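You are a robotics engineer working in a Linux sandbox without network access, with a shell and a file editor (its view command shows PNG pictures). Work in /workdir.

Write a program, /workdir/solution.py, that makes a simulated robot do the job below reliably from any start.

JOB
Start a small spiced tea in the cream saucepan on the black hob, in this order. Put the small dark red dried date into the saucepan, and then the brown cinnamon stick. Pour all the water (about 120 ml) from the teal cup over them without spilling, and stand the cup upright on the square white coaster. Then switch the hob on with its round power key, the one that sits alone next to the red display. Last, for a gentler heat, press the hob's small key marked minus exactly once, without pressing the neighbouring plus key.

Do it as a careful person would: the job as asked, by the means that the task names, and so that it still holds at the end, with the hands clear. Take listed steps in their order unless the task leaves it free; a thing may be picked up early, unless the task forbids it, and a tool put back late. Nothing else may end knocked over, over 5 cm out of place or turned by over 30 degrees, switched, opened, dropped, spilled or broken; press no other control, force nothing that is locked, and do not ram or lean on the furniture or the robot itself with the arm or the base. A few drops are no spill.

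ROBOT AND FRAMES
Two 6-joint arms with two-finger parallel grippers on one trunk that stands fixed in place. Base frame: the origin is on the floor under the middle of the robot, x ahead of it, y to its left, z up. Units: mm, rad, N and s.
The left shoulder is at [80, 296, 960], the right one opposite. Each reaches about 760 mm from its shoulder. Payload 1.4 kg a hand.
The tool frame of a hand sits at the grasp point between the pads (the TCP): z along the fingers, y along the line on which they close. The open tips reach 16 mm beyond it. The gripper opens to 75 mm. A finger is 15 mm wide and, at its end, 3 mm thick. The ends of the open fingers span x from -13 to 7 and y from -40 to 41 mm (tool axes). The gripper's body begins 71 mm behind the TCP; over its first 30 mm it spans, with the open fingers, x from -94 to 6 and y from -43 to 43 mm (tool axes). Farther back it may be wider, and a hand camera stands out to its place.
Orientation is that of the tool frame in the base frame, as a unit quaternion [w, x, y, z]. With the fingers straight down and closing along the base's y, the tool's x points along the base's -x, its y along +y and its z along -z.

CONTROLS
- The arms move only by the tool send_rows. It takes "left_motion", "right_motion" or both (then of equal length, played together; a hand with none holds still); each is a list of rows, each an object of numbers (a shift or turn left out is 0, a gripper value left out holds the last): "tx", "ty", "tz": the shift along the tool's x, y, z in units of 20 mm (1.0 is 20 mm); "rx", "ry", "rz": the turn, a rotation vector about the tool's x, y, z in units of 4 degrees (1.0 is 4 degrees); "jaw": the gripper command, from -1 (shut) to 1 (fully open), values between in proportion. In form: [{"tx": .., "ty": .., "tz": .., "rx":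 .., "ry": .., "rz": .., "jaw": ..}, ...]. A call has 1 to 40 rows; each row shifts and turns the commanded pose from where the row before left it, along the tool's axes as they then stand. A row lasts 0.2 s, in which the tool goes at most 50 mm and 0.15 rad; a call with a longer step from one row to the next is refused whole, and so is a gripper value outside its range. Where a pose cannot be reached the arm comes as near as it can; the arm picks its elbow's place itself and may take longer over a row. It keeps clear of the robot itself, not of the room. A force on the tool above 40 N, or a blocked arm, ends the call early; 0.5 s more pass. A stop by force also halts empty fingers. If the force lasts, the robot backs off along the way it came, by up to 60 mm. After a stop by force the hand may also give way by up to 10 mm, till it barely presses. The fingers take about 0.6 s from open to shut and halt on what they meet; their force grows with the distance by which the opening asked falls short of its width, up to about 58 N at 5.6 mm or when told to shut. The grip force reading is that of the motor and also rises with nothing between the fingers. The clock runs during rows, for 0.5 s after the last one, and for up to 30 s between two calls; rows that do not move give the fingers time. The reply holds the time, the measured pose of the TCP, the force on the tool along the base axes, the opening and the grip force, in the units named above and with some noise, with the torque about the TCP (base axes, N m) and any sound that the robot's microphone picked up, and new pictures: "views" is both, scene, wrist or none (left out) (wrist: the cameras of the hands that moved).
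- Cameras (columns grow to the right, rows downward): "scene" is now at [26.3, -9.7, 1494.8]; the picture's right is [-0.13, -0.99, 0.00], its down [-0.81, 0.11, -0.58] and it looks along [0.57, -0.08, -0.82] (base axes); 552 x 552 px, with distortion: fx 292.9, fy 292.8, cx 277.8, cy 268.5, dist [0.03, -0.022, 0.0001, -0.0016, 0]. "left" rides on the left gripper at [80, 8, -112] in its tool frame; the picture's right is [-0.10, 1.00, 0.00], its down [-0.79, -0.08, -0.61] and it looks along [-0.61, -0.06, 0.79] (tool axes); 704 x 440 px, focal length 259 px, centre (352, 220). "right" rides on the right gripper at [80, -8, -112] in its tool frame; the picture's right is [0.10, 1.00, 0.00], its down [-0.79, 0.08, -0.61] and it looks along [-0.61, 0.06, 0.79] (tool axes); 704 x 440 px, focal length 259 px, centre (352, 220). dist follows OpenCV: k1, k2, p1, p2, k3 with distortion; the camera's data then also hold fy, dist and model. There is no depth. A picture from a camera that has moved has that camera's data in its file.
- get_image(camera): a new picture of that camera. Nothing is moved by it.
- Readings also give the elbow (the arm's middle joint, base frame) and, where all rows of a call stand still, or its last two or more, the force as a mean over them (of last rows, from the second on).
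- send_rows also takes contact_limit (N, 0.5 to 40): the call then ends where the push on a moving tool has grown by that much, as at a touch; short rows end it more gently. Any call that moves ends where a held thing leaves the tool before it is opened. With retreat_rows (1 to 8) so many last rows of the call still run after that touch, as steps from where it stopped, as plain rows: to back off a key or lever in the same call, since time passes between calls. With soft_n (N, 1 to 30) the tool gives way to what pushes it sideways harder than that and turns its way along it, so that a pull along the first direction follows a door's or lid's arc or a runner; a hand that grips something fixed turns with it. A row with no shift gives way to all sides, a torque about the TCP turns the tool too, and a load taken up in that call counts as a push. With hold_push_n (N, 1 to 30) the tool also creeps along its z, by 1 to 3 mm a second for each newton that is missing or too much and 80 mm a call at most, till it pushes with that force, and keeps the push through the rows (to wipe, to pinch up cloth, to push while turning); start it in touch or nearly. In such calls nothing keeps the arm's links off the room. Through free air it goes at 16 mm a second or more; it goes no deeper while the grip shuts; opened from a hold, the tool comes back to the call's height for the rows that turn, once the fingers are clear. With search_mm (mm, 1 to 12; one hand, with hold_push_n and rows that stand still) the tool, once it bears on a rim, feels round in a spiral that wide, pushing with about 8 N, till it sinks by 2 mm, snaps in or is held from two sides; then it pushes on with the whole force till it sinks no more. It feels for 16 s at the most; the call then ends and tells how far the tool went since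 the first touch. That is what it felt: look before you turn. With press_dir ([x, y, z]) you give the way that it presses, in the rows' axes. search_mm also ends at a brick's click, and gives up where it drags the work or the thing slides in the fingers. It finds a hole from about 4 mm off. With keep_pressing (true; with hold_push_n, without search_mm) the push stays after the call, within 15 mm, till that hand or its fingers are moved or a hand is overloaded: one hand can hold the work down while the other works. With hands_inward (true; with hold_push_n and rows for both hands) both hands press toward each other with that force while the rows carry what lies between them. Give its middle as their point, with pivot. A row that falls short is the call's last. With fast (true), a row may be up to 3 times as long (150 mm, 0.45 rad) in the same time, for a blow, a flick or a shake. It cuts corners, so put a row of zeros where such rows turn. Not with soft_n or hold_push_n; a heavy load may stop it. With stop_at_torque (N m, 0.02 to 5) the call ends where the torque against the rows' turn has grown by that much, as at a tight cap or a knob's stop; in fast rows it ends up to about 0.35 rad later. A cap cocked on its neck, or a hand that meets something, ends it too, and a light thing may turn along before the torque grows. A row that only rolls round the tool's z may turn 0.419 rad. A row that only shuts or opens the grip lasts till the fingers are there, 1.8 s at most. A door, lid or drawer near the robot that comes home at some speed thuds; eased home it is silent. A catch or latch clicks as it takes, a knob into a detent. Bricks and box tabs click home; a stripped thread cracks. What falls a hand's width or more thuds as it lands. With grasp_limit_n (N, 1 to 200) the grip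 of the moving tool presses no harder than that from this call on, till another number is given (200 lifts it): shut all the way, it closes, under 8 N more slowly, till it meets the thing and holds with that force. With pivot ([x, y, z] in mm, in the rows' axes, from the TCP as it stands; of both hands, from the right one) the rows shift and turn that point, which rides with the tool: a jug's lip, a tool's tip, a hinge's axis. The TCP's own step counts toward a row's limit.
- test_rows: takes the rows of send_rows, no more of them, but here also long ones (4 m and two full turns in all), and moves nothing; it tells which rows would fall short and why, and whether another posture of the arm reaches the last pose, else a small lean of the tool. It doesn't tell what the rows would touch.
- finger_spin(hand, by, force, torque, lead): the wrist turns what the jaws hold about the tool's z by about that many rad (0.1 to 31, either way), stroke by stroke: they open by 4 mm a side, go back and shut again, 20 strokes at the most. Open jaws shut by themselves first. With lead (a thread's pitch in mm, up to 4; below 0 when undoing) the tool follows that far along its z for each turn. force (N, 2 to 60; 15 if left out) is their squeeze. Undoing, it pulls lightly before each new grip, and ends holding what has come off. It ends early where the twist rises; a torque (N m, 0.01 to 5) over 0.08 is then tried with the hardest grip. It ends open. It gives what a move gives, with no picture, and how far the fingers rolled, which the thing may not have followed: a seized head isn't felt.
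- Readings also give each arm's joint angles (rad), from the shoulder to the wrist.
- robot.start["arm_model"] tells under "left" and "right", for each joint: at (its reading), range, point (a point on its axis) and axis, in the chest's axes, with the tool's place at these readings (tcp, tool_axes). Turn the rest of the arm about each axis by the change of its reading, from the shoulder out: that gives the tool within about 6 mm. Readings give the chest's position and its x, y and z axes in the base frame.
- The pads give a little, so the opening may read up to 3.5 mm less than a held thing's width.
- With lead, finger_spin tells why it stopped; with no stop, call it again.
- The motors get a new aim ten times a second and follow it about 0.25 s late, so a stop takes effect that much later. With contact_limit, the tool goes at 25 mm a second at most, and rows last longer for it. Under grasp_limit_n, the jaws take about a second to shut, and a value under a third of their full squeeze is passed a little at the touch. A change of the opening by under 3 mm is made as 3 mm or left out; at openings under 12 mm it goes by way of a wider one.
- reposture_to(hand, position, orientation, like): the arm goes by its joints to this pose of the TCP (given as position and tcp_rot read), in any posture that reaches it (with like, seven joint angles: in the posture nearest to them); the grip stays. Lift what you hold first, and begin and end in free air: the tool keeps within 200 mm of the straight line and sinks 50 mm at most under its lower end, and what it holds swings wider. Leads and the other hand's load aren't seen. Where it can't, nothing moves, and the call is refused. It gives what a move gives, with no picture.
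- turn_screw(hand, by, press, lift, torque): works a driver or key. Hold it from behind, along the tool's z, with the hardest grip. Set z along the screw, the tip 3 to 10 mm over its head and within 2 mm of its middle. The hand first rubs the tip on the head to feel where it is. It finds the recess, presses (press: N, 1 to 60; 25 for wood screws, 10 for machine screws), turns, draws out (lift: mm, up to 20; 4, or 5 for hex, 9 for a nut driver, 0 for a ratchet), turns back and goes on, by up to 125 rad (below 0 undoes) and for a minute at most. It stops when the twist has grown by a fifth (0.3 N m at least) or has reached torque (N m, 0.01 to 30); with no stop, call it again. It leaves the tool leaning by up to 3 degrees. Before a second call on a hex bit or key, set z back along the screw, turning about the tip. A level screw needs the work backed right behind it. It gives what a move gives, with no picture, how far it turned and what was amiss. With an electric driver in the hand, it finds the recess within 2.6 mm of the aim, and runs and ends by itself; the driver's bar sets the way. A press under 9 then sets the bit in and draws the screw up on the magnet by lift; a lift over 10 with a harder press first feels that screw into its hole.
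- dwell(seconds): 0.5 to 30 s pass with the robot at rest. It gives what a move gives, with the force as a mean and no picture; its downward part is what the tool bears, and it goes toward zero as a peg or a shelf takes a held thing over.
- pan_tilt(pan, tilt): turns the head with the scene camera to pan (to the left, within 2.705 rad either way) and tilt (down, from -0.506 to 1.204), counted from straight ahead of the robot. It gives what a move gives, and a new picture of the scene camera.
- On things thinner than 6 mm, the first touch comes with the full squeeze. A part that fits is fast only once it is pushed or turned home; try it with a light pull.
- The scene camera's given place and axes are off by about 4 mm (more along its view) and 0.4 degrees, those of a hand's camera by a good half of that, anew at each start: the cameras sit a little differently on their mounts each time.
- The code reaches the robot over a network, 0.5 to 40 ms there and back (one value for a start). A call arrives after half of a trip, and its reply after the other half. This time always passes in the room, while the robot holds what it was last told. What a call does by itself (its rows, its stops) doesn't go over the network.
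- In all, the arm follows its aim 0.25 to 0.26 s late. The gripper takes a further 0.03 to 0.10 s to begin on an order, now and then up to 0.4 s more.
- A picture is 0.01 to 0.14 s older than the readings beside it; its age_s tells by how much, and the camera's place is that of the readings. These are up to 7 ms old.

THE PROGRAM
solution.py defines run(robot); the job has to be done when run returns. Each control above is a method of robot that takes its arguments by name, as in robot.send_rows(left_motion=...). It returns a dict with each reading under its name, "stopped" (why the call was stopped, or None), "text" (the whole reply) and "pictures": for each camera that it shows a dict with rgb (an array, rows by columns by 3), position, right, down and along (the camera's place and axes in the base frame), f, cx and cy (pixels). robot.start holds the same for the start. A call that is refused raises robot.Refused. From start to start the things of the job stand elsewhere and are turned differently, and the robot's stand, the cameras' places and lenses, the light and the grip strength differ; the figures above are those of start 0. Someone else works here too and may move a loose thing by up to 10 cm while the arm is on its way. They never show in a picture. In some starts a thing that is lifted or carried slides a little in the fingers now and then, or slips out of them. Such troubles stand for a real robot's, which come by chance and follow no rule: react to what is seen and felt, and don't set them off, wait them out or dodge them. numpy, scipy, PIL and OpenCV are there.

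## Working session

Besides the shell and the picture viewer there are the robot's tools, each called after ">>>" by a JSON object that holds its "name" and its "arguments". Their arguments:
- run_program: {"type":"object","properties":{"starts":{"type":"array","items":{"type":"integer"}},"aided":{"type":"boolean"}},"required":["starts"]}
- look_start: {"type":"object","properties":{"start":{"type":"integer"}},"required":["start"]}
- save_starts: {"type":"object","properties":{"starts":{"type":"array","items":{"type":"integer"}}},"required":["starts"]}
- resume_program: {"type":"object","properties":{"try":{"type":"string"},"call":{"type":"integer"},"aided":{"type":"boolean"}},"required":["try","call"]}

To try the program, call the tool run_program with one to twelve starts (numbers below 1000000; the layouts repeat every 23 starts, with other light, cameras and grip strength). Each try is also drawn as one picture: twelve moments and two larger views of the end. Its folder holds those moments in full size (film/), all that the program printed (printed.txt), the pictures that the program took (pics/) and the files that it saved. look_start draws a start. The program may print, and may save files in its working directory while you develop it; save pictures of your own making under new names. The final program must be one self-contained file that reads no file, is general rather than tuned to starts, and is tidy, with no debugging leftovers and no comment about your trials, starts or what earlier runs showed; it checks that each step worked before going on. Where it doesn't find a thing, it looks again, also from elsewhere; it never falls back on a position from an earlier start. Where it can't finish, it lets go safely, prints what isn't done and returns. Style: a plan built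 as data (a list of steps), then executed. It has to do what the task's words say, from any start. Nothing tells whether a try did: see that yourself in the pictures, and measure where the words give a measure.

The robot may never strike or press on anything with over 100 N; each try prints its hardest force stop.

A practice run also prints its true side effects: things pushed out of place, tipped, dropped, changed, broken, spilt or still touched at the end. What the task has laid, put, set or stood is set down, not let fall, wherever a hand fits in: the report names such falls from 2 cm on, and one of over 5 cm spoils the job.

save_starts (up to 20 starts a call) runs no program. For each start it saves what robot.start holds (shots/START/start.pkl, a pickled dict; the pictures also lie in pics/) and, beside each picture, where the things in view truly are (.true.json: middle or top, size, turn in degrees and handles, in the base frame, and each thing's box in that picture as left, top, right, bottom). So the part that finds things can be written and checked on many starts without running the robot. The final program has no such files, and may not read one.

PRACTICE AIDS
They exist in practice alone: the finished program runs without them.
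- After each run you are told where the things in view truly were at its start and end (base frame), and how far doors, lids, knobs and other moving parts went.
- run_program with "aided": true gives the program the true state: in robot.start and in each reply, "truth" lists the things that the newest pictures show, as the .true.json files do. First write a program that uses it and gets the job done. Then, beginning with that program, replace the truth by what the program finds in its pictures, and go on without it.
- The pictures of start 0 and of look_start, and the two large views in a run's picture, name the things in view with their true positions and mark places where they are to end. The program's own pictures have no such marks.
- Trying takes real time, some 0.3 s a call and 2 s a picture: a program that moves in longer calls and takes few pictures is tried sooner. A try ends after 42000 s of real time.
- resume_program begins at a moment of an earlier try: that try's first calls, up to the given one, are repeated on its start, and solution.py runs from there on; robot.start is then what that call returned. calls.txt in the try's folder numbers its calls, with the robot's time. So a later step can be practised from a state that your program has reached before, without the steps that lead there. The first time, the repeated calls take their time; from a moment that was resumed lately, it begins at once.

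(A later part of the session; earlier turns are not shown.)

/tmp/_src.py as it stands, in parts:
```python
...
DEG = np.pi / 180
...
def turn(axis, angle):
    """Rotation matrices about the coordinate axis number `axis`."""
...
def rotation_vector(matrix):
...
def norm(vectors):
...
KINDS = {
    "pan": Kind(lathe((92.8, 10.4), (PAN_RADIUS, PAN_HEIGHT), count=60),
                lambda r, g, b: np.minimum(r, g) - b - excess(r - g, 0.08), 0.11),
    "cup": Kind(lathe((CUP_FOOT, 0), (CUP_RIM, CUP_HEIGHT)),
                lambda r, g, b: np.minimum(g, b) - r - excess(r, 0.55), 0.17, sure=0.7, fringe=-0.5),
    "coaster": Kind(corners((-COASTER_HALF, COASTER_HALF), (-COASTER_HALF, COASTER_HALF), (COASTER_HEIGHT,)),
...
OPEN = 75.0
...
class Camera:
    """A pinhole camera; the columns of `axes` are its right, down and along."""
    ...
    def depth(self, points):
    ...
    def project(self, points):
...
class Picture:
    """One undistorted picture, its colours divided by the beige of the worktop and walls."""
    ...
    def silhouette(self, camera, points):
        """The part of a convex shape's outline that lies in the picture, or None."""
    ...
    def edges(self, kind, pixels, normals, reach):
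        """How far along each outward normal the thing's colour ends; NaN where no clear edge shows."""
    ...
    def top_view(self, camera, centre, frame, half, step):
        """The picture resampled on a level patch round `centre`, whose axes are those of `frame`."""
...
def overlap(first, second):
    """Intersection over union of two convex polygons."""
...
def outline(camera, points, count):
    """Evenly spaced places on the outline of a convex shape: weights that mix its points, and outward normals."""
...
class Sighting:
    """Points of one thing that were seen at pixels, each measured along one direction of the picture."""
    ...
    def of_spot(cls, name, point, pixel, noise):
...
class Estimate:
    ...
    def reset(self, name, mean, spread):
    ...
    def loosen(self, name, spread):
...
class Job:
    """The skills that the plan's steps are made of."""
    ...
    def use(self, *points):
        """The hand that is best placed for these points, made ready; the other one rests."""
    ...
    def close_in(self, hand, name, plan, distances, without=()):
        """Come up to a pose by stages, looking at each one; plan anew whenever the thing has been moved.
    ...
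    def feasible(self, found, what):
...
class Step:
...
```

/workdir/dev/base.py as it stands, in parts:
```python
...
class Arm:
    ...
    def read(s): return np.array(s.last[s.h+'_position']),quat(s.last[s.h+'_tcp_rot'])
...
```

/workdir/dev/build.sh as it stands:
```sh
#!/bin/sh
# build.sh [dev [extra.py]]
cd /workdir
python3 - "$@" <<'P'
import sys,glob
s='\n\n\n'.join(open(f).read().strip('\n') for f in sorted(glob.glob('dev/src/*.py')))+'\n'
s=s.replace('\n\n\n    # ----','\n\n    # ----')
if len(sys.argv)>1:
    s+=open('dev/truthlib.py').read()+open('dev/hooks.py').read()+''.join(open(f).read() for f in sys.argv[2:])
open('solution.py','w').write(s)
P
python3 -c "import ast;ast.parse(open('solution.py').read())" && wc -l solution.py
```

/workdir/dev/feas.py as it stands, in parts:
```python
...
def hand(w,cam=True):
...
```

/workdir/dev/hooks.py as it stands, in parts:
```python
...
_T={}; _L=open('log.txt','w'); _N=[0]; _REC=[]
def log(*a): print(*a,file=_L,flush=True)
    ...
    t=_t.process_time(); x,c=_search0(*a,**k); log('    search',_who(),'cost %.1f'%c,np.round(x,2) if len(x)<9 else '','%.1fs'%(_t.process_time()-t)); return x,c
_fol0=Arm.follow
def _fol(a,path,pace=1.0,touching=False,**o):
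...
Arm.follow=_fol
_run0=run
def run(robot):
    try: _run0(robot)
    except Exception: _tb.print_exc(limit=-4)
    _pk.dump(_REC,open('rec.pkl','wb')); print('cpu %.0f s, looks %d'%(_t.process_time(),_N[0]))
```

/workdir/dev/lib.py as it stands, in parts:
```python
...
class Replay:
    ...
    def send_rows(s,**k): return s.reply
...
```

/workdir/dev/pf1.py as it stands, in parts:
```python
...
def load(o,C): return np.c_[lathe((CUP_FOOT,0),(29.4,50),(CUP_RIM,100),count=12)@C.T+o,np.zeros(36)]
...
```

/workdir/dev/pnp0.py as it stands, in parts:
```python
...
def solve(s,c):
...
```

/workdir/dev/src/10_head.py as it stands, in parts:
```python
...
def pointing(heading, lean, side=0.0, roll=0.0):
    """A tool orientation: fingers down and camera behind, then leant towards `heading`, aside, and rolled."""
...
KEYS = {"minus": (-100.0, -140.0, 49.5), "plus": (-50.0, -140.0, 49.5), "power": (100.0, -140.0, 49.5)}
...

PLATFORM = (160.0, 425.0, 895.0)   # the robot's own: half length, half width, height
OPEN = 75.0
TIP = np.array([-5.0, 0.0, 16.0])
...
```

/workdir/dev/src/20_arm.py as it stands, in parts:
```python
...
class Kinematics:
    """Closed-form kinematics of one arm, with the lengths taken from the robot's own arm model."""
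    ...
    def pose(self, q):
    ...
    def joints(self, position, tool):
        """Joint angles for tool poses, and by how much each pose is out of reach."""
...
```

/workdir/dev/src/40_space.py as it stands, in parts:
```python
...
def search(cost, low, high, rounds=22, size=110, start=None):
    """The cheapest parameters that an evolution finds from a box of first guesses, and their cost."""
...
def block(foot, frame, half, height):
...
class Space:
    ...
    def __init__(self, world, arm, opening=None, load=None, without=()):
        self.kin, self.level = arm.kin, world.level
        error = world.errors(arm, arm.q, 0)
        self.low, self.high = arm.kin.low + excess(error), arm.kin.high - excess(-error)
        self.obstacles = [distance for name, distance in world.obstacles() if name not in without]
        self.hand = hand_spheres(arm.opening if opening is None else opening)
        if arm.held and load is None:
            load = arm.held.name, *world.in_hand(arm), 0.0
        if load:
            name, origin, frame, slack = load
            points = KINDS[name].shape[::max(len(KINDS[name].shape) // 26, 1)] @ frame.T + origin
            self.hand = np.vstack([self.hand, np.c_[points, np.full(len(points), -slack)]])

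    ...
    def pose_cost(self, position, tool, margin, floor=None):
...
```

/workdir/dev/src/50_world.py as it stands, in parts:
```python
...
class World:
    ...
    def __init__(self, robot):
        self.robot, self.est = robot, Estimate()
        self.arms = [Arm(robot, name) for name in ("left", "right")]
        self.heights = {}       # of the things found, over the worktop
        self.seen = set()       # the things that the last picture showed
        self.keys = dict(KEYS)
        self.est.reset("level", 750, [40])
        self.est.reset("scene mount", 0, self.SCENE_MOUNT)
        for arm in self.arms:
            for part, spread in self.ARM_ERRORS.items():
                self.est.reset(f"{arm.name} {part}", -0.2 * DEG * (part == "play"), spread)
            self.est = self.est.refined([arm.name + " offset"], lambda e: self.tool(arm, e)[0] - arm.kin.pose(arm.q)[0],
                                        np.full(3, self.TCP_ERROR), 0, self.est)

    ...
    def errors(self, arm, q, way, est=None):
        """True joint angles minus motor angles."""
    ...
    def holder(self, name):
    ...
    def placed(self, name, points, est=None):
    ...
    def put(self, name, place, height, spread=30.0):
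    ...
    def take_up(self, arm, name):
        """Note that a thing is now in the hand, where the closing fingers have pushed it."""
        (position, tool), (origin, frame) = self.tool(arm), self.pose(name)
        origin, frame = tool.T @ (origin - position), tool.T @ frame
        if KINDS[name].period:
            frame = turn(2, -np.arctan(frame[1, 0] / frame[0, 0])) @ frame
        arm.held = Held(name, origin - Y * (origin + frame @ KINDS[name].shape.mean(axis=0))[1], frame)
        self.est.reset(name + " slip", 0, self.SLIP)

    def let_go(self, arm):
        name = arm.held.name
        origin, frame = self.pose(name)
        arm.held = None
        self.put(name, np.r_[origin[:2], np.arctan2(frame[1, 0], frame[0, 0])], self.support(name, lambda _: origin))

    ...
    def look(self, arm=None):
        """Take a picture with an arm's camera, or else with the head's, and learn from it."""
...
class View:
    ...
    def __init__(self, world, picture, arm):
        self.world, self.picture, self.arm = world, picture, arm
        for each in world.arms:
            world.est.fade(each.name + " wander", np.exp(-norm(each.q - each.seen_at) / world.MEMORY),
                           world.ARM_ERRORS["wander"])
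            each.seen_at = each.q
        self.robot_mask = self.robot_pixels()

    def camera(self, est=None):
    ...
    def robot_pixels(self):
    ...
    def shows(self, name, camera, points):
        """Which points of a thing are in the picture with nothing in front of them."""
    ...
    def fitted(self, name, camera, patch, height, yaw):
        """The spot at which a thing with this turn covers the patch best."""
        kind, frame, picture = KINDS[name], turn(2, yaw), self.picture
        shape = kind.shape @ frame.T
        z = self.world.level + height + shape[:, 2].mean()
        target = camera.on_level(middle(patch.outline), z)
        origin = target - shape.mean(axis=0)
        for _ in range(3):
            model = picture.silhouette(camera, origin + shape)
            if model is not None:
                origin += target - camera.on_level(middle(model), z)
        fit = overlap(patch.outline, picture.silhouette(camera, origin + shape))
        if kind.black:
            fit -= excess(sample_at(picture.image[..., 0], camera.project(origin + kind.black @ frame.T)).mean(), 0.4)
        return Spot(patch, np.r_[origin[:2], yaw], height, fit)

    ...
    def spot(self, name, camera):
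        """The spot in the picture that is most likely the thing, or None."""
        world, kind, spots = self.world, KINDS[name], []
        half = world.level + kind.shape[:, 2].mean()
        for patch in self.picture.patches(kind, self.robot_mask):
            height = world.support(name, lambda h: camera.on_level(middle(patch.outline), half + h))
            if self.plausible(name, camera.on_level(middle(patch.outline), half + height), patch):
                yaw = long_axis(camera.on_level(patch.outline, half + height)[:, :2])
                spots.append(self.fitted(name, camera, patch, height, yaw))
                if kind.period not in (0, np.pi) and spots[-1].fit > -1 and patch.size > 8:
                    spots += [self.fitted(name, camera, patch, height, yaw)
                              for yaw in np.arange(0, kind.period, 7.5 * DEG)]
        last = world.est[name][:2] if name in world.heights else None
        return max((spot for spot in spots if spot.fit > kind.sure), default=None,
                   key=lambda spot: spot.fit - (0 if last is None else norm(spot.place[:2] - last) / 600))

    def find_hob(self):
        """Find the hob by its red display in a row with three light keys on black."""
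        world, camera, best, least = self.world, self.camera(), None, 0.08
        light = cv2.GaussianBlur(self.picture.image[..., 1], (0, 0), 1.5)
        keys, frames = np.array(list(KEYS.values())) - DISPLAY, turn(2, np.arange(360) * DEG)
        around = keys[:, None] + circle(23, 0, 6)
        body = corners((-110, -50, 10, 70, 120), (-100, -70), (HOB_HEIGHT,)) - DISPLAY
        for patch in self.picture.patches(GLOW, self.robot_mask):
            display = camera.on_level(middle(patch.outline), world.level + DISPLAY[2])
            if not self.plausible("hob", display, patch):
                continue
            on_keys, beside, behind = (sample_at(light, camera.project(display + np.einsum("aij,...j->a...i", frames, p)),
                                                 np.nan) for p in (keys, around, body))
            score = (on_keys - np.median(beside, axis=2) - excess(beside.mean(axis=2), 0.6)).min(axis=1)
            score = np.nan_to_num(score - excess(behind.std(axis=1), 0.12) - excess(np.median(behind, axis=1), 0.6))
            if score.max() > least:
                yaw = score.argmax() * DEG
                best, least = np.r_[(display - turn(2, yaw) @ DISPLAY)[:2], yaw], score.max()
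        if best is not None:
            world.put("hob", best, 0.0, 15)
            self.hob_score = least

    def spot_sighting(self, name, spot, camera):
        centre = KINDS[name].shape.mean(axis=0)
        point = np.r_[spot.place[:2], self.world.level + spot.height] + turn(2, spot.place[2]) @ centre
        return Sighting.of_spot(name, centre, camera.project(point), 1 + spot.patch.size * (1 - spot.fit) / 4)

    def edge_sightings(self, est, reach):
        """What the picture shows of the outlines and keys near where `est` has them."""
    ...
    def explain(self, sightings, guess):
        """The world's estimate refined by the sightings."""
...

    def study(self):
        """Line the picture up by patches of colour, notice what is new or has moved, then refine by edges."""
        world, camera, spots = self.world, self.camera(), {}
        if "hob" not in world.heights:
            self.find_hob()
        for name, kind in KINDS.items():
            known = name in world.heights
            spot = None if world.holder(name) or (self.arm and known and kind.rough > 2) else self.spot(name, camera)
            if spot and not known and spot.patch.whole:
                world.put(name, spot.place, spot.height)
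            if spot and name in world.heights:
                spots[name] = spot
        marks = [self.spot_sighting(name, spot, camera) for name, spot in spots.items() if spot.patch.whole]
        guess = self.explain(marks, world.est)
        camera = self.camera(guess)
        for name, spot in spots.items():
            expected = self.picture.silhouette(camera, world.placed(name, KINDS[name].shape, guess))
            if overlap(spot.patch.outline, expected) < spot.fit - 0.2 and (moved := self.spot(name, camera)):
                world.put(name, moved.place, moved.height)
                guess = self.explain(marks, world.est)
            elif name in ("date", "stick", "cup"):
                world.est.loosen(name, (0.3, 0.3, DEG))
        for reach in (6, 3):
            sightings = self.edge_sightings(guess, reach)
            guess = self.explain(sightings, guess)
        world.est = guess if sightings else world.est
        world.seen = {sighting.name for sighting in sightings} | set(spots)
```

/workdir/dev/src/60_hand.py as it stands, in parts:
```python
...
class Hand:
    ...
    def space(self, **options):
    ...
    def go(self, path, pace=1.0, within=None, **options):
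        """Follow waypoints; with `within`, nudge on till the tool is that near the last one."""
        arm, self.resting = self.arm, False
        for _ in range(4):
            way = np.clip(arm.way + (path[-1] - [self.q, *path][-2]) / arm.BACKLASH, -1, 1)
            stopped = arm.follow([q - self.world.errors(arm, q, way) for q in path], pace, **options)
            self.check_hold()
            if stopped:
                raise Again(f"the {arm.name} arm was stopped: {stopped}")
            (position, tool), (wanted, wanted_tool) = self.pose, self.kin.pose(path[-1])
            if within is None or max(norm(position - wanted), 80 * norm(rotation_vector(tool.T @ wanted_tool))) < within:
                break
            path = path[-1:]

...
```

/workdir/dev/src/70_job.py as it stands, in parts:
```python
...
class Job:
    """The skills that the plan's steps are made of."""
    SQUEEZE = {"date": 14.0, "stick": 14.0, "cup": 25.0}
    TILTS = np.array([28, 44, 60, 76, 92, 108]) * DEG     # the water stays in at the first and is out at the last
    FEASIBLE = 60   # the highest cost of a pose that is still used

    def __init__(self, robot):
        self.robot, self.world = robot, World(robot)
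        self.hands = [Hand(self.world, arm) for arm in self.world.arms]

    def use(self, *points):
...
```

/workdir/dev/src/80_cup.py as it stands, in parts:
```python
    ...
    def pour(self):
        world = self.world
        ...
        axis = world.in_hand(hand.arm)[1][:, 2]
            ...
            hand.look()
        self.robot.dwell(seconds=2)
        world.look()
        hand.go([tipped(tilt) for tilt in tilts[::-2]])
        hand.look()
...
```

```bash
cd /workdir/dev && python3 - <<'P'
s=open('src/20_arm.py').read()
a=s.index('STILL = ')
s=s[:a].rstrip('\n')+'''

    def slopes(self, q):
        """How the TCP shifts (mm per rad) and turns (100 for one to one) with each joint."""
        position, tool = self.pose(q + 1e-4 * np.eye(7, 6, -1))
        return np.c_[position[1:] - position[0], 100 * rotation_vector(tool[1:] @ tool[0].T)].T / 1e-4


STILL = {"tx": 0.0}


class Arm:
    """Drives one arm along paths of motor angles and makes up for the friction and sag of its soft joints."""
    FRICTION = np.array([0.2, 0.0, 0.3, 0.36, 0.35, 0.28]) * DEG
    LEVER_FRICTION = np.array([0, 1.45e-3, 0, 0, 0, 0]) * DEG               # per mm of reach
    SOFTNESS = np.array([0.8, 0.75, 0.7, 3.8, 3.5, 3.5]) * 1e-3 * DEG       # per N mm
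    BACKLASH = 0.25 * DEG
    ROW_SHIFT, ROW_TURN, MOST_ROWS = 36.0, 0.125, 39

    def __init__(self, robot, name):
        self.robot, self.name = robot, name
        self.kin = Kinematics(robot.start["arm_model"][name], np.array(robot.start["chest position"]))
        self.q = np.array(robot.start[name + "_joint angles"])[self.kin.live]
        self.goal = self.aim = self.q   # where the joints were last meant to go, and the command for that
        self.seen_at = self.q           # the angles at the last picture
        self.way = np.zeros(6)          # to which side each joint last moved, -1 to 1
        self.pull = np.zeros(6)         # to which side each joint was last driven, -1 to 1
        self.trim = np.zeros(3)         # by how much the TCP has lately ended short of its goals
        self.weight = 0.0               # what the hand is to bear; below zero it presses down
        self.held = None
        self.take(robot.start)
        (position, tool), lens = self.kin.pose(self.q), Picture(robot.start["pictures"][name]).stated
        self.lens = Camera(tool.T @ (lens.position - position), tool.T @ lens.axes, lens.focal, lens.centre)

    def take(self, reply):
        q = np.array(reply[self.name + "_joint angles"])[self.kin.live]
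        self.way = np.clip(self.way + (q - self.q) / self.BACKLASH, -1, 1)
        self.q, self.opening, self.reply = q, reply[self.name + "_gripper_width"], reply

    def send(self, rows, **options):
        """Play rows. Returns why the arm stopped early, if it did; its command is then where it stands."""
        self.take(self.robot.send_rows(**{self.name + "_motion": rows}, **options))
        stopped = self.reply["stopped"] or ("out of reach" in self.reply["text"] and "out of reach")
        if stopped:
            self.goal, self.aim, self.pull = self.q, self.q, np.zeros(6)
        return stopped

    def rows(self, path, pace):
        """The rows that take the joints on through the waypoints."""
        aims = [self.aim]
        for goal in path:
            slopes = self.kin.slopes(goal)
            goal = goal + np.linalg.solve(slopes.T @ slopes + 100 * np.eye(6), slopes[:3].T @ self.trim)
            position, tool = self.kin.pose(np.linspace(self.goal, goal, 9))
            turns = rotation_vector(tool[:-1].transpose(0, 2, 1) @ tool[1:])
            count = 8 * max(norm(np.diff(position, axis=0)).max() / self.ROW_SHIFT, norm(turns).max() / self.ROW_TURN)
            for step in np.linspace(self.goal, goal, int(count / pace) + 2)[1:]:
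                self.pull = np.clip(self.pull + (step - self.goal) / (0.15 * DEG), -1, 1)
                levers = self.kin.slopes(step)[2]
                lead = (self.FRICTION + self.LEVER_FRICTION * abs(levers)) * self.pull
                self.goal = step
                self.aim = np.clip(step + lead + self.weight * self.SOFTNESS * levers,
                                   self.kin.low - 0.02, self.kin.high + 0.02)
                aims.append(self.aim)
        position, tool = self.kin.pose(np.array(aims))
        back = tool[:-1].transpose(0, 2, 1)
        shifts = (back @ np.diff(position, axis=0)[..., None])[..., 0] / 20
        rows = []
        for row in np.c_[shifts, rotation_vector(back @ tool[1:]) / (4 * DEG)]:
            parts = int(max(norm(row[:3]) / 2.45, norm(row[3:]) / 2.1)) + 1
            rows += [dict(zip(("tx", "ty", "tz", "rx", "ry", "rz"), (row / parts).tolist()))] * parts
        return rows

    def follow(self, path, pace=1.0, touching=False, **options):
        """Go through waypoints of motor angles. Returns why the arm stopped early, if it did."""
        rows = self.rows(path, pace)
        for first in range(0, len(rows), self.MOST_ROWS):
            if stopped := self.send(rows[first:first + self.MOST_ROWS] + [STILL], **options):
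                return stopped
        if not touching:
            self.trim = np.clip(self.trim + 0.6 * (self.kin.pose(path[-1])[0] - self.kin.pose(self.q)[0]), -10, 10)
        return None

    def grip(self, opening, force=200):
        """Set the jaws and give them time to get there."""
        return self.send([{"jaw": 2 * float(np.clip(opening, 0, OPEN)) / OPEN - 1}] * 2, grasp_limit_n=force)
'''
open('src/20_arm.py','w').write(s)
h=open('hooks.py').read()
a=h.index('_fol0=Arm.follow'); b=h.index('_run0=run')
h=h[:a]+h[b:]
h=h.replace("_pk.dump(_REC,open('rec.pkl','wb')); ","")
open('hooks.py','w').write(h)
P
python3 - <<'P'
import json,glob,numpy as np
names={}
for s in range(23):
    T={}
    for f in glob.glob(f'/workdir/shots/{s}/**/*.true.json',recursive=True):
        d=json.load(open(f)); d=d if isinstance(d,list) else d.get('things',d)
        for t in d: T[t['name']]=t
    if 'hob minus key' in T and 'hob plus key' in T:
        a,b=(np.array(T[k]['centre'][:2]) for k in('hob minus key','hob plus key')); y=np.radians(np.round(np.degrees(np.arctan2(*(b-a)[::-1]))/5)*5)
        R=np.array([[np.cos(y),-np.sin(y)],[np.sin(y),np.cos(y)]]); o=a-R@[-100,-140]
        for n,t in T.items(): names.setdefault(n,[]).append(np.r_[(np.array(t['centre'][:2])-o)@R,t['centre'][2],t['size']])
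for n,v in names.items():
    v=np.array(v); print(n,len(v),v.min(0)[:3].round(),v.max(0)[:3].round(),v[0,3:])
P
```

```text
Traceback (most recent call last):
  File "<stdin>", line 11, in <module>
KeyError: 'size'
```

View /workdir/runs/008_start10/film/02_13s.png

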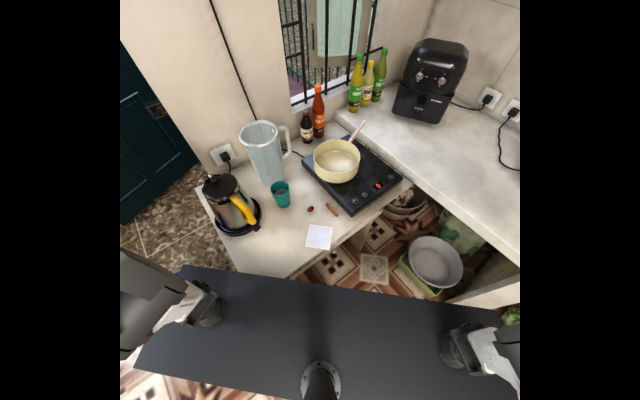

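```bash
cd /workdir/dev && python3 - <<'P'
import json,glob,numpy as np
names={}
for s in range(23):
    T={}
    for f in glob.glob(f'/workdir/shots/{s}/**/*.true.json',recursive=True):
        d=json.load(open(f)); d=d if isinstance(d,list) else d.get('things',d)
        for t in d: T[t['name']]=t
    if 'hob minus key' in T and 'hob plus key' in T:
        a,b=(np.array(T[k]['centre'][:2]) for k in('hob minus key','hob plus key')); y=np.radians(np.round(np.degrees(np.arctan2(*(b-a)[::-1]))/5)*5)
        R=np.array([[np.cos(y),-np.sin(y)],[np.sin(y),np.cos(y)]]); o=a-R@[-100,-140]
        for n,t in T.items(): names.setdefault(n,[]).append(np.r_[(np.array(t['centre'][:2])-o)@R,t['centre'][2],t.get('size',[0,0,0])])
        if s==10: print(T['hob minus key'], (np.array([[863,198],[912,148],[690,410]])-o)@R)
for n,v in names.items():
    v=np.array(v); print(n,len(v),v.min(0)[:3].round(),v.max(0)[:3].round(),v[0,3:])
P
```

```text
{'name': 'hob minus key', 'centre': [495.0, -57.0, 788.0], 'handles': [[495.0, -57.0, 790.0]], 'moves': 'slides', 'axis': [0.0, 0.0, -1.0], 'now': -0.0, 'shut_open': [0.0, 2.0], 'box': [108, 257, 133, 272]} [[ -20.09693373  300.52752468]
 [  49.90663761  299.8204179 ]
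 [-292.33304448  328.10468915]]
dried jujube 23 [-318. -163.  749.] [-175.    2.  749.] [21. 29. 18.]
saucepan 23 [ 21.  66. 832.] [ 21.  66. 832.] [341. 190.  88.]
cinnamon quill 23 [-324. -194.  746.] [-180.  -16.  746.] [12. 70. 12.]
tooth mug 23 [-319.  -27.  790.] [-222.   84.  790.] [ 70.  67. 100.]
blank coaster 23 [-437. -170.  742.] [-265.  -37.  742.] [90. 90.  4.]
hob power key 22 [  99. -141.  788.] [ 101. -139.  788.] [0. 0. 0.]
hob minus key 23 [-100. -140.  788.] [-100. -140.  788.] [0. 0. 0.]
hob plus key 23 [ -51. -141.  788.] [ -49. -139.  788.] [0. 0. 0.]
kettle switch 23 [-459.   -3.  778.] [-457.   -2.  778.] [0. 0. 0.]
electric kettle 23 [-478.   71.  848.] [-477.   72.  848.] [199. 140. 185.]
kettle lid 21 [-484.   95.  944.] [-483.   95.  944.] [0. 0. 0.]
kettle base 23 [-485.  100.  751.] [-485.  100.  751.] [170. 170.  23.]
water jug 17 [-252.  209.  860.] [-251.  211.  860.] [185. 127. 240.]
chopstick 21 [-415.  -20.  607.] [-295.  -20.  607.] [240.   7.   7.]
spoon 1 [-251.  -18.  609.] [-251.  -18.  609.] [160.  34.  10.]
kitchen desk cutlery tray 2 [-245.  -35.  609.] [-245.  -35.  609.] [0. 0. 0.]
kettle base cord 1 [-446.  270.  760.] [-446.  270.  760.] [0. 0. 0.]
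kettle base plug 1 [-410.  336.  840.] [-410.  336.  840.] [34. 36. 43.]
induction hob 1 [  0.   0. 764.] [  0.   0. 764.] [290. 350.  48.]
soy sauce bottle 1 [-20. 300. 825.] [-20. 300. 825.] [ 60.  60. 170.]
induction hob cord 1 [-220.  309. 1014.] [-220.  309. 1014.] [0. 0. 0.]
fish sauce bottle 1 [ 50. 300. 870.] [ 50. 300. 870.] [ 60.  60. 260.]
```

```bash
cd /workdir/dev && python3 - <<'P'
import re
def sub(f,a,b,n=1):
    s=open(f).read(); assert a in s,(f,a); open(f,'w').write(s.replace(a,b,n))
sub('src/10_head.py',"PLATFORM = (160","""# Kept out of, as (x, y, half length, half width, height) from the hob: wall, bottles, side counter, the pan's handle.
SURROUNDINGS = ((0, 600, 900, 265, 2000), (100, 320, 170, 60, 280), (575, -300, 400, 700, 65), (150, 110, 95, 60, 140))
PLATFORM = (160""")
sub('src/40_space.py',"""if name not in without]
""","""if name not in without]
        if "hob" in world.heights:
            origin, frame = world.pose("hob")
            self.obstacles += [block(origin + frame @ (x, y, 0), frame, half, height) for x, y, *half, height in SURROUNDINGS]
""")
sub('src/50_world.py',"        self.est.reset(name + \" slip\", 0, self.SLIP)\n","        arm.weight = WEIGHTS[name]\n        self.est.reset(name + \" slip\", 0, self.SLIP)\n")
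sub('src/50_world.py',"        arm.held = None\n","        arm.held, arm.weight = None, 0.0\n")
sub('src/50_world.py',"        self.keys = dict(KEYS)\n","")
sub('src/50_world.py',"            self.hob_score = least\n","")
sub('src/50_world.py',"spots[-1].fit > -1 and ","")
sub('src/10_head.py',"GLOW =","WEIGHTS = {\"date\": 0.05, \"stick\": 0.05, \"cup\": 2.0, \"water\": 1.2}\nGLOW =")
sub('src/60_hand.py',"        for _ in range(4):\n            way","        for _ in range(3):\n            way")
sub('src/80_cup.py',"        self.robot.dwell(seconds=2)\n","        self.robot.dwell(seconds=2)\n        hand.arm.weight = 0.8\n")
P
cat > x_e1.py <<'P'
def _key(job,key,forces,hold=1):
    world=job.world; hand=job.use(world.placed('hob',np.array(KEYS[key]))); arm=hand.arm; arm.grip(0)
    def pose(x,h):
        tool=pointing(x[...,0],x[...,1]); return world.placed('hob',np.array(KEYS[key]))+h*Z-tool@TIP,tool
    def plan():
        sp=hand.space(opening=0,without=('hob',))
        def cost(x): return sp.pose_cost(*pose(x,0),20)+sp.pose_cost(*pose(x,70),20)+20*abs(x[:,1])+3*abs(hand.joints(*pose(x,0))[:,5])
        c=job.feasible(search(cost,(-2,-.2),(2,.7)),'press'); return lambda h: hand.joints(*pose(c,h))
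    stage=job.close_in(hand,'hob',plan,(90,40))
    def shot(tag):
        v=hand.look(); o,F=world.pose('hob'); im=v.picture.top_view(v.camera(),o+F@[0,-140,49],F,(125,25),0.4)[::-1]
        _S.append(np.clip(im*[170,160,142],0,255).astype(np.uint8)[...,::-1]); cv2.imwrite('panel.jpg',np.vstack(_S))
    shot('')
    m=lambda q:q-world.errors(arm,q,arm.way)
    for f in forces:
        hand.go([stage(8)],0.4,within=2)
        rows=arm.rows([m(stage(-1))],0.15); arm.weight=-f; rows+=arm.rows([m(stage(-2))],1)+[STILL]*hold; arm.weight=0
        arm.send(rows); log('   pressed',f,'tip',(hand.pose[0]+hand.pose[1]@TIP-world.placed('hob',np.array(KEYS[key]))).round(1),[(k,_T[k].get('now')) for k in _T if 'key' in k], arm.reply['text'][-300:] if f==forces[0] else '')
        hand.go([stage(40)],1.0); shot('')
        if 'heard' in arm.reply['text']: break
_S=[]
Job.SQUEEZE['cup']=200
PLAN=[p for p in PLAN if 'put' not in p.what]+[Step('k',_key,('power',(1,4,8))),Step('k',_key,('minus',(1,4,8)))]
P
./build.sh dev dev/x_e1.py
```

```text
1616 solution.py
```

>>> {"name": "run_program", "arguments": {"starts": [10], "aided": true}}

```text
start 10: the program ran to its end; ended at 128 s after 56 calls; force stops 0; side effects: saucepan was pushed out of place; picture: runs/010_start10/film.png
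truly, at the start (base frame, mm): dried jujube middle [460.0, 114.0, 749.0], turned 52.0 degrees; saucepan middle [726.0, 3.0, 832.0], turned -25.0 degrees; cinnamon quill middle [469.0, 30.0, 746.0], turned -44.0 degrees; tooth mug middle [481.0, 231.0, 790.0], turned 2.0 degrees; blank coaster middle [350.0, 63.0, 742.0], turned -92.0 degrees; hob power key middle [636.0, -198.0, 788.0], slid to -0.0 (shut 0.0, open 2.0); hob minus key middle [495.0, -57.0, 788.0], slid to -0.0 (shut 0.0, open 2.0); hob plus key middle [530.0, -92.0, 788.0], slid to -0.0 (shut 0.0, open 2.0); kettle switch middle [339.0, 294.0, 778.0], turned to 0.0 degrees (shut 0.0, open 14.0); electric kettle middle [378.0, 360.0, 848.0], turned -120.0 degrees; kettle lid middle [390.0, 381.0, 944.0], turned to -0.0 degrees (shut 0.0, open 82.0); kettle base middle [392.0, 385.0, 751.0], turned -120.0 degrees; water jug middle [635.0, 298.0, 860.0], turned -45.0 degrees; chopstick middle [385.0, 223.0, 607.0], turned 45.0 degrees; chopstick middle [400.0, 209.0, 607.0], turned 45.0 degrees; chopstick middle [371.0, 237.0, 607.0], turned 45.0 degrees
truly, at the end (base frame, mm): dried jujube middle [460.0, 114.0, 749.0], turned 52.0 degrees; saucepan middle [680.0, 30.0, 832.0], turned -33.0 degrees; cinnamon quill middle [469.0, 30.0, 746.0], turned -44.0 degrees; tooth mug middle [357.0, 65.0, 794.0], turned -19.0 degrees; blank coaster middle [350.0, 63.0, 742.0], turned -92.0 degrees; hob power key middle [636.0, -198.0, 788.0], slid to -0.0 (shut 0.0, open 2.0); hob minus key middle [495.0, -57.0, 788.0], slid to -0.0 (shut 0.0, open 2.0); hob plus key middle [530.0, -92.0, 788.0], slid to -0.0 (shut 0.0, open 2.0); induction hob middle [665.0, -28.0, 764.0], turned -45.0 degrees; kettle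 lid middle [390.0, 381.0, 944.0], turned to -0.0 degrees (shut 0.0, open 82.0); electric kettle middle [378.0, 360.0, 848.0], turned -120.0 degrees; air fryer timer dial middle [979.0, -356.0, 1020.0], turned to 0.0 degrees (shut 0.0, open 270.0); air fryer temperature dial middle [1005.0, -270.0, 1020.0], turned to 0.0 degrees (shut 0.0, open 270.0); kitchen desk cutlery tray middle [467.0, 120.0, 609.0], slid to -0.0 (shut 0.0, open 257.0); air fryer basket middle [1039.0, -327.0, 881.0], slid to 0.0 (shut 0.0, open 115.0)
truly, parts that move: hob power key slides from 0 (shut) to 2 (open) mm: -0 at the start, -0 to -0 on the way, -0 at the end; hob minus key slides from 0 (shut) to 2 (open) mm: -0 at the start, -0 to -0 on the way, -0 at the end; hob plus key slides from 0 (shut) to 2 (open) mm: -0 at the start, -0 to -0 on the way, -0 at the end; kettle switch turns from 0 (shut) to 14 (open) degrees: 0 at the start, 0 to 0 on the way, 0 at the end; kettle lid turns from 0 (shut) to 82 (open) degrees: -0 at the start, -0 to -0 on the way, -0 at the end; kitchen desk cutlery tray slides from 0 (shut) to 257 (open) mm: -0 at the start, -0 to -0 on the way, -0 at the end; air fryer temperature dial turns from 0 (shut) to 270 (open) degrees: 0 at the start, 0 to 0 on the way, 0 at the end; air fryer timer dial turns from 0 (shut) to 270 (open) degrees: 0 at the start, 0 to 0 on the way, 0 at the end
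Traceback (most recent call last):
  File "solution.py", line 1511, in carry_out
    return step.skill(job, *step.arguments)
           ~~~~~~~~~~^^^^^^^^^^^^^^^^^^^^^^
  File "solution.py", line 1602, in _key
    stage=job.close_in(hand,'hob',plan,(90,40))
  File "solution.py", line 1240, in close_in
    if not self.watch(hand, name):
           ~~~~~~~~~~^^^^^^^^^^^^
  File "solution.py", line 1230, in watch
    return norm(now - origin) < 15 and (not KINDS[name].period or abs(frame[:, 0] @ now_frame[:, 0]) > 0.93)
                                            ~~~~~^^^^^^
KeyError: 'hob'
cpu 20 s, looks 23
```

```bash
cd /workdir && cut -c1-200 runs/010_start10/log.txt | sed -n '19,100p' | sed -e 's/<carry_out//; s/<run//; s/ dat.* pan/ pan/'
```

```text
   25.4 l grip<take_cup<pour 2 {'grasp_limit_n': 200} [ 420  107 1032] w75.0 g0 F [ 3 -2  1] 
    search plan<close_in<take_cup cost 1.0 [ 1.24 -2.04  0.88 55.08] 0.7s
   28.6 l go<travel<close_in 10  [457 172 863] w75.0 g0 F [0 1 1] 
      at [456 167 868] off [-1.4 -0.5 -0.6] 0.3deg gap 36/111 q [ 0.65  0.87  1.3   1.22  2.22 -1.16]
LOOK05 l look<watch<close_in z+0.8 pan -6,-3 hob? -3,-4/-0 shift [ 1.6 -1.8  0.2] 
   30.8 l go<close_in<take_cup 4  [467 204 832] w75.0 g0 F [ 2 -1  1] 
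      at [467 194 837] off [ 0.1  0.5 -0.8] 0.5deg gap 10/76 q [ 0.58  0.89  1.4   1.06  2.24 -1.25]
LOOK06 l look<watch<close_in z+0.0 pan? -6,-3 hob? -3,-4/-0 shift [-0.3  1.4 -0.6] 
   32.8 l go<take_cup<pour 3  [471 211 823] w75.0 g0 F [ 0 -1  1] 
      at [471 202 827] off [ 1.  -0.6  1.6] 0.3deg gap 6/67 q [ 0.56  0.9   1.42  1.01  2.24 -1.28]
   34.3 l go<take_cup<pour 5  [479 236 791] w75.0 g0 F [ 0 -1  2] 
      at [480 228 795] off [1.2 0.6 0.1] 0.3deg gap 4/35 q [ 0.5   0.94  1.5   0.85  2.25 -1.35]
   35.9 l grip<close_on<take_cup 2 {'grasp_limit_n': 200} [480 236 791] w60.8 g57 F [ 2 -2  1] 
   37.4 l go<glide<rise 5  [482 237 838] w60.8 g57 F [ 1 -2 -3] 
      at [482 229 840] off [ 1.3  0.7 -0.6] 0.3deg gap 7/44 q [ 0.5   0.84  1.48  0.95  2.26 -1.36]
      cup true [484.0, 230.0, 836.0] tilt 0 {} est [481. 227. 834.] tilt 1
LOOK07 l look<take_cup<pour z+0.3 pan? -6,-3 hob? -3,-4/-0 shift [ 0.2 -0.  -0.1]  cup slip [ 0  0  0  0 -1  0]
      cup true [484.0, 230.0, 836.0] tilt 0 {} est [482. 227. 835.] tilt 1
LOOK08 s take_cup<pour z+0.3 pan -6,-3 hob -3,-4/-0   cup slip [ 0  0  0  0 -1  0]
    search plan_pour<pour cost 21.2  2.3s
    search route<travel<pour cost 4.4 [ 0.75  0.72  1.04  1.13  2.04 -1.47] 2.0s
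   49.3 l go<travel<pour 27  [634 -36 945] w60.8 g57 F [-12  10  -3] 
      at [627 -43 946] off [-0.5  3.3  0.6] 0.3deg gap 21/144 q [ 0.74  1.16  0.61  0.65  2.19 -1.94]
      cup true [631.0, -43.0, 940.0] tilt 28 {} est [627. -46. 939.] tilt 27
LOOK09 l look<pour z+0.2 pan -4,-3 hob? -1,-3/-0 shift [ 1.2 -0.7 -2.4]  cup slip [-1  0  0  0 -2  0]
      cup true [631.0, -43.0, 940.0] tilt 28 {} est [627. -46. 938.] tilt 27
LOOK10 s pour z+0.2 pan -4,-3 hob -2,-3/-0   cup slip [-1  0  0  0 -2  0]
   53.2 l go<pour 8  [648 -30 944] w60.8 g57 F [ 7 -7 -2] 
      at [641 -40 941] off [-1.4 -1.3 -0.6] 0.5deg gap 17/141 q [ 0.72  1.11  0.78  0.39  2.13 -1.83]
   56.4 l go<pour 13  [665 -15 940] w60.8 g57 F [ 6 -5 -2] 
      at [659 -24 937] off [ 0.4  1.  -0.1] 0.6deg gap 21/145 q [ 0.66  1.03  1.    0.07  2.   -1.63]
      cup true [663.0, -23.0, 934.0] tilt 58 {} est [659. -29. 934.] tilt 58
LOOK11 l look<pour z-0.7 pan -4,-3 hob? -1,-4/-0 shift [-0.7  0.2 -0.4]  cup slip [-1  0  0  1 -2  0]
   60.4 l go<pour 13  [680   1 945] w60.4 g54 F [11 -7 -3] 
      at [674  -9 940] off [ 1.6 -2.5 10. ] 0.8deg gap 39/164 q [ 0.59  0.96  1.19 -0.22  1.82 -1.4 ]
      cup true [678.0, -5.0, 939.0] tilt 77 {} est [674. -14. 940.] tilt 78
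LOOK12 l look<pour z-0.7 pan 150,-29 hob? -1,-4/-0 shift [0.1 0.  0.5]  cup slip [ 0  0 -1  1 -2  0]
   66.2 l go<pour 22  [777  24 901] w60.0 g52 F [-6  0  5] 
      at [772  13 896] off [ -3.2  -5.2 -22.4] 1.6deg gap -6/119 q [ 0.42  1.48  0.4  -0.07  1.5  -1.17]
      cup true [775.0, 17.0, 900.0] tilt 94 {} est [772.   9. 898.] tilt 95
LOOK13 l look<pour z-0.7 pan? 139,-34 hob? -1,-4/-0 shift [0.  0.  0.6]  cup slip [ 0  0 -1  1 -2  0]
   69.3 l go<pour 9  [788  37 911] w60.0 g52 F [ 2 -2  4] 
      at [784  26 903] off [ -3.1  -4.2 -10.9] 1.8deg gap -3/100 q [ 0.35  1.51  0.37 -0.18  1.3  -0.95]
      cup true [786.0, 30.0, 910.0] tilt 107 {} est [783.  22. 905.] tilt 108
LOOK14 l look<pour z-0.7 pan? 133,-37 hob? -1,-4/-0 shift [-0.  -0.   0.1]  cup slip [ 0  0 -1  1 -2  0]
      cup true [786.0, 30.0, 910.0] tilt 107 {} est [784.  24. 907.] tilt 108
LOOK15 s pour z-0.8 pan? 132,-36 hob -1,-4/-0   cup slip [ 0  0 -1  0 -2  0]
   77.5 l go<pour 17  [700  15 918] w60.2 g53 F [2 0 1] 
      at [694   7 914] off [ 1.3  8.4 -9.9] 2.1deg gap 2/114 q [ 0.6   1.37  0.36  0.59  2.08 -2.  ]
      cup true [698.0, 12.0, 914.0] tilt 32 {} est [694.   4. 909.] tilt 32
LOOK16 l look<pour z-0.8 pan? 188,-63 hob? -1,-4/-0 shift [-0.1  0.  -0.8]  cup slip [ 0  0 -1  1 -2  0]
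      cup true [697.0, 12.0, 914.0] tilt 32 {} est [694.   4. 909.] tilt 32
LOOK17 s stand_cup z-1.1 pan? 188,-63 hob -2,-4/-0   cup slip [ 0  0 -1  1 -2  0]
    search plan<stand_cup cost 3.4 [0.3] 0.1s
    search route<travel<stand_cup cost 5.1 [ 0.91  0.92  0.9   1.15  2.4  -1.37] 2.0s
    search route<travel<stand_cup cost 6.3  2.2s
   88.5 l go<travel<stand_cup 22  [349  77 866] w60.2 g53 F [0 1 0] 
      at [349  70 869] off [ 0.1  6.8 11.5] 0.5deg gap 82/75 q [ 1.04  0.76  1.53  1.19  2.23 -1.05]
      cup true [353.0, 74.0, 866.0] tilt 3 {} est [348.  71. 864.] tilt 0
LOOK18 l look<stand_cup z-1.5 pan? 191,-65 hob -2,-3/-0 shift [-0.4  2.8 -0.1]  cup slip [ 0  0 -1  1 -2  0]
      cup true [353.0, 74.0, 866.0] tilt 3 {} est [348.  71. 864.] tilt 0
LOOK19 s stand_cup z-1.5 pan? 191,-65 hob -2,-4/-0   cup slip [ 0  0 -1  1 -2  0]
   91.7 l go<stand_cup 5  [349  69 810] w60.2 g53 F [0 1 1] 
   92.6 l go<stand_cup 2  [349  66 807] w60.2 g52 F [-1  4  1] 
      at [348  63 811] off [ 0.4 -0.5  1.5] 0.4deg gap 61/17 q [ 1.05  0.9   1.54  1.03  2.23 -1.04]
   93.9 l go<stand_cup 4  [349  65 795] w60.2 g52 F [-1  2  6] 
      at [348  62 799] off [ 0.3 -1.7  9.5] 0.7deg gap 59/5 q [ 1.05  0.93  1.55  1.    2.24 -1.04]
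   95.5 l grip<stand_cup 2 {'grasp_limit_n': 200} [350  66 796] w75.0 g0 F [1 0 0] 
   98.0 l go<glide<stand_cup 10  [310  18 864] w75.0 g0 F [-1  5  0] 
      at [310  15 866] off [-0.2  2.8 -3.7] 0.6deg gap 26/104 q [ 1.18  0.91  1.28  1.38  2.18 -0.89]
LOOK20 l look<stand_cup z-1.5 pan? 191,-65 hob -2,-3/-0 shift [ 0.5 -0.2 -0.7] 
    search route<travel<rest cost 11.3 [ 0.93  0.65  1.12  1.34  1.96 -0.97] 1.8s
    search route<travel<rest cost 12.0  2.0s
  110.7 l go<travel<rest 37  [ 157  542 1114] w75.0 g0 F [2 1 3] 
      at [ 155  541 1114] off [1.5 0.6 1.9] 0.3deg gap 27/361 q [-1.19 -0.34  1.64  1.21  1.58  0.  ]
    search look_at<calibrate<use cost 9.4 [0.59 0.6  0.83 1.38 1.51 0.7 ] 0.3s
  116.5 r go<travel<look_at 25  [ 409  -16 1037] w75.0 g0 F [-4 -3 -2] 
      at [ 411  -18 1037] off [-1.   0.8  1.1] 0.4deg gap 192/272 q [0.59 0.61 0.81 1.4  1.51 0.7 ]
LOOK21 r look<look_at<calibrate z-1.3 pan? 191,-65 hob -1,-2/-0 shift [-5.9 -5.2 -1.7] 
    search look_at<calibrate<use cost 11.0 [ 1.07  0.78  0.65  1.39  2.18 -0.7 ] 0.3s
  121.6 r go<travel<look_at 17  [ 392   65 1050] w75.0 g0 F [ 4 10  4] 
      at [ 393   56 1043] off [ 2.3  1.6 -5.2] 0.2deg gap 161/265 q [ 1.06  0.78  0.66  1.37  2.18 -0.7 ]
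```

```bash
cd /workdir/dev && cat > ed.py <<'P'
def sub(f,a,b,n=1):
    f='/workdir/dev/src/'+f if '/' not in f else f
    s=open(f).read(); assert a in s,(f,a); open(f,'w').write(s.replace(a,b,n))
def between(f,a,b,new):
    f='/workdir/dev/src/'+f if '/' not in f else f
    s=open(f).read(); i=s.index(a); j=s.index(b,i+1) if b else len(s); open(f,'w').write(s[:i]+new+s[j:])
P
python3 - <<'P'
from ed import *
between('50_world.py','    def study(self):',None,'''    def agreement(self, name, spot, est):
        """How much less the patch overlaps the thing where `est` has it than at the spot."""
        expected = self.picture.silhouette(self.camera(est), self.world.placed(name, KINDS[name].shape, est))
        return spot.fit - overlap(spot.patch.outline, expected)

    def in_full(self, name, spot, camera):
        """Whether all of a thing at this spot would be in view."""
        points = self.at_spot(spot, KINDS[name].shape)
        return self.shows(name, camera, outline(camera, points, 20)[0] @ points).mean() > 0.85

    def study(self):
        """Line the picture up by patches of colour, notice what is new or has moved, then refine by edges."""
        world, camera, spots = self.world, self.camera(), {}
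        if "hob" not in world.heights:
            self.find_hob()
        for name, kind in KINDS.items():
            known = name in world.heights
            spot = None if world.holder(name) or (self.arm and known and kind.rough > 2) else self.spot(name, camera)
            if spot and not known and spot.patch.whole:
                world.put(name, spot.place, spot.height)
            if spot and name in world.heights:
                spots[name] = spot
        marks = [self.spot_sighting(name, spot, camera) for name, spot in spots.items() if spot.patch.whole]
        guess = self.explain(marks, world.est)
        sighted = {sighting.name for sighting in self.edge_sightings(guess, 6)}
        for name, spot in spots.items():
            if self.agreement(name, spot, guess) > (0.2 if name in sighted else 0.08):
                moved = self.spot(name, self.camera(guess))
                if moved and self.in_full(name, moved, self.camera(guess)):
                    world.put(name, moved.place, moved.height)
                    guess = self.explain(marks, world.est)
        for reach in (6, 3):
            sightings = self.edge_sightings(guess, reach)
            guess = self.explain(sightings, guess)
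        world.est = guess if sightings else world.est
        world.seen = {sighting.name for sighting in sightings}
        world.seen |= {name for name, spot in spots.items() if self.agreement(name, spot, world.est) < 0.15}
''')
sub('50_world.py','''    def agreement(''','''    def misfit(''')
sub('50_world.py','self.agreement(','self.misfit(',5)
sub('50_world.py','''        self.robot_mask = self.robot_pixels()
''','''            if each.held:
                world.est.loosen(each.held.name + " slip", 0.5 * world.SLIP)
        for name in {"date", "stick", "cup"} & set(world.heights):
            world.est.loosen(name, (0.3, 0.3, DEG))
        self.robot_mask = self.robot_pixels()
''')
sub('50_world.py','''    def spot_sighting(self, name, spot, camera):
        centre = KINDS[name].shape.mean(axis=0)
        point = np.r_[spot.place[:2], self.world.level + spot.height] + turn(2, spot.place[2]) @ centre
        return Sighting.of_spot(name, centre, camera.project(point), 1 + spot.patch.size * (1 - spot.fit) / 4)
''','''    def at_spot(self, spot, points):
        return np.r_[spot.place[:2], self.world.level + spot.height] + points @ turn(2, spot.place[2]).T

    def spot_sighting(self, name, spot, camera):
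        centre = KINDS[name].shape.mean(axis=0)
        noise = 1 + spot.patch.size * (1 - spot.fit) / 4
        return Sighting.of_spot(name, centre, camera.project(self.at_spot(spot, centre)), noise)
''')
sub('50_world.py','''        return max((spot for spot in spots if spot.fit > kind.sure), default=None,
''','''        spots = [spot for spot in spots if spot.fit > kind.sure and camera.depth(self.at_spot(spot, kind.shape)).min() > 60]
        return max(spots, default=None,
''')
sub('70_job.py','(not KINDS[name].period or abs','(name not in ("date", "stick") or abs')
sub('70_job.py','"cup": 25.0','"cup": 200.0')
P
sed -i 's/^PLAN=.*/PLAN=PLAN[:1]+[Step("k",_key,("power",(1,4,8))),Step("k",_key,("minus",(1,4,8)))]/' x_e1.py; ./build.sh dev dev/x_e1.py
```

```text
1634 solution.py
```

>>> {"name": "run_program", "arguments": {"starts": [10], "aided": true}}

```text
start 10: the program ran to its end; ended at 80 s after 59 calls; force stops 0; side effects: none; picture: runs/011_start10/film.png
truly, at the start (base frame, mm): dried jujube middle [460.0, 114.0, 749.0], turned 52.0 degrees; saucepan middle [726.0, 3.0, 832.0], turned -25.0 degrees; cinnamon quill middle [469.0, 30.0, 746.0], turned -44.0 degrees; tooth mug middle [481.0, 231.0, 790.0], turned 2.0 degrees; blank coaster middle [350.0, 63.0, 742.0], turned -92.0 degrees; hob power key middle [636.0, -198.0, 788.0], slid to -0.0 (shut 0.0, open 2.0); hob minus key middle [495.0, -57.0, 788.0], slid to -0.0 (shut 0.0, open 2.0); hob plus key middle [530.0, -92.0, 788.0], slid to -0.0 (shut 0.0, open 2.0); kettle switch middle [339.0, 294.0, 778.0], turned to 0.0 degrees (shut 0.0, open 14.0); electric kettle middle [378.0, 360.0, 848.0], turned -120.0 degrees; kettle lid middle [390.0, 381.0,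 944.0], turned to -0.0 degrees (shut 0.0, open 82.0); kettle base middle [392.0, 385.0, 751.0], turned -120.0 degrees; water jug middle [635.0, 298.0, 860.0], turned -45.0 degrees; chopstick middle [385.0, 223.0, 607.0], turned 45.0 degrees; chopstick middle [400.0, 209.0, 607.0], turned 45.0 degrees; chopstick middle [371.0, 237.0, 607.0], turned 45.0 degrees
truly, at the end (base frame, mm): dried jujube middle [460.0, 114.0, 749.0], turned 52.0 degrees; saucepan middle [726.0, 3.0, 832.0], turned -25.0 degrees; cinnamon quill middle [469.0, 30.0, 746.0], turned -44.0 degrees; tooth mug middle [481.0, 231.0, 790.0], turned 2.0 degrees; blank coaster middle [350.0, 63.0, 742.0], turned -92.0 degrees; hob power key middle [636.0, -198.0, 788.0], slid to -0.0 (shut 0.0, open 2.0); hob minus key middle [495.0, -57.0, 788.0], slid to -0.0 (shut 0.0, open 2.0); hob plus key middle [530.0, -92.0, 788.0], slid to -0.0 (shut 0.0, open 2.0); induction hob middle [665.0, -28.0, 764.0], turned -45.0 degrees; kitchen desk cutlery tray middle [467.0, 120.0, 609.0], slid to -0.0 (shut 0.0, open 257.0); kettle lid middle [390.0, 381.0, 944.0], turned to -0.0 degrees (shut 0.0, open 82.0); kettle switch middle [339.0, 294.0, 778.0], turned to 0.0 degrees (shut 0.0, open 14.0); water jug middle [635.0, 298.0, 860.0], turned -45.0 degrees; electric kettle middle [378.0, 360.0, 848.0], turned -120.0 degrees
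truly, parts that move: hob power key slides from 0 (shut) to 2 (open) mm: -0 at the start, -0 to 1.5 on the way, -0 at the end; hob minus key slides from 0 (shut) to 2 (open) mm: -0 at the start, -0 to 1.4 on the way, -0 at the end; hob plus key slides from 0 (shut) to 2 (open) mm: -0 at the start, -0 to -0 on the way, -0 at the end; kettle switch turns from 0 (shut) to 14 (open) degrees: 0 at the start, 0 to 0 on the way, 0 at the end; kettle lid turns from 0 (shut) to 82 (open) degrees: -0 at the start, -0 to -0 on the way, -0 at the end; kitchen desk cutlery tray slides from 0 (shut) to 257 (open) mm: -0 at the start, -0 to -0 on the way, -0 at the end; air fryer timer dial turns from 0 (shut) to 270 (open) degrees: 0 at the start, 0 to 0 on the way, 0 at the end; air fryer temperature dial turns from 0 (shut) to 270 (open) degrees: 0 at the start, 0 to 0 on the way, 0 at the end
The tea is started.
cpu 5 s, looks 18
```

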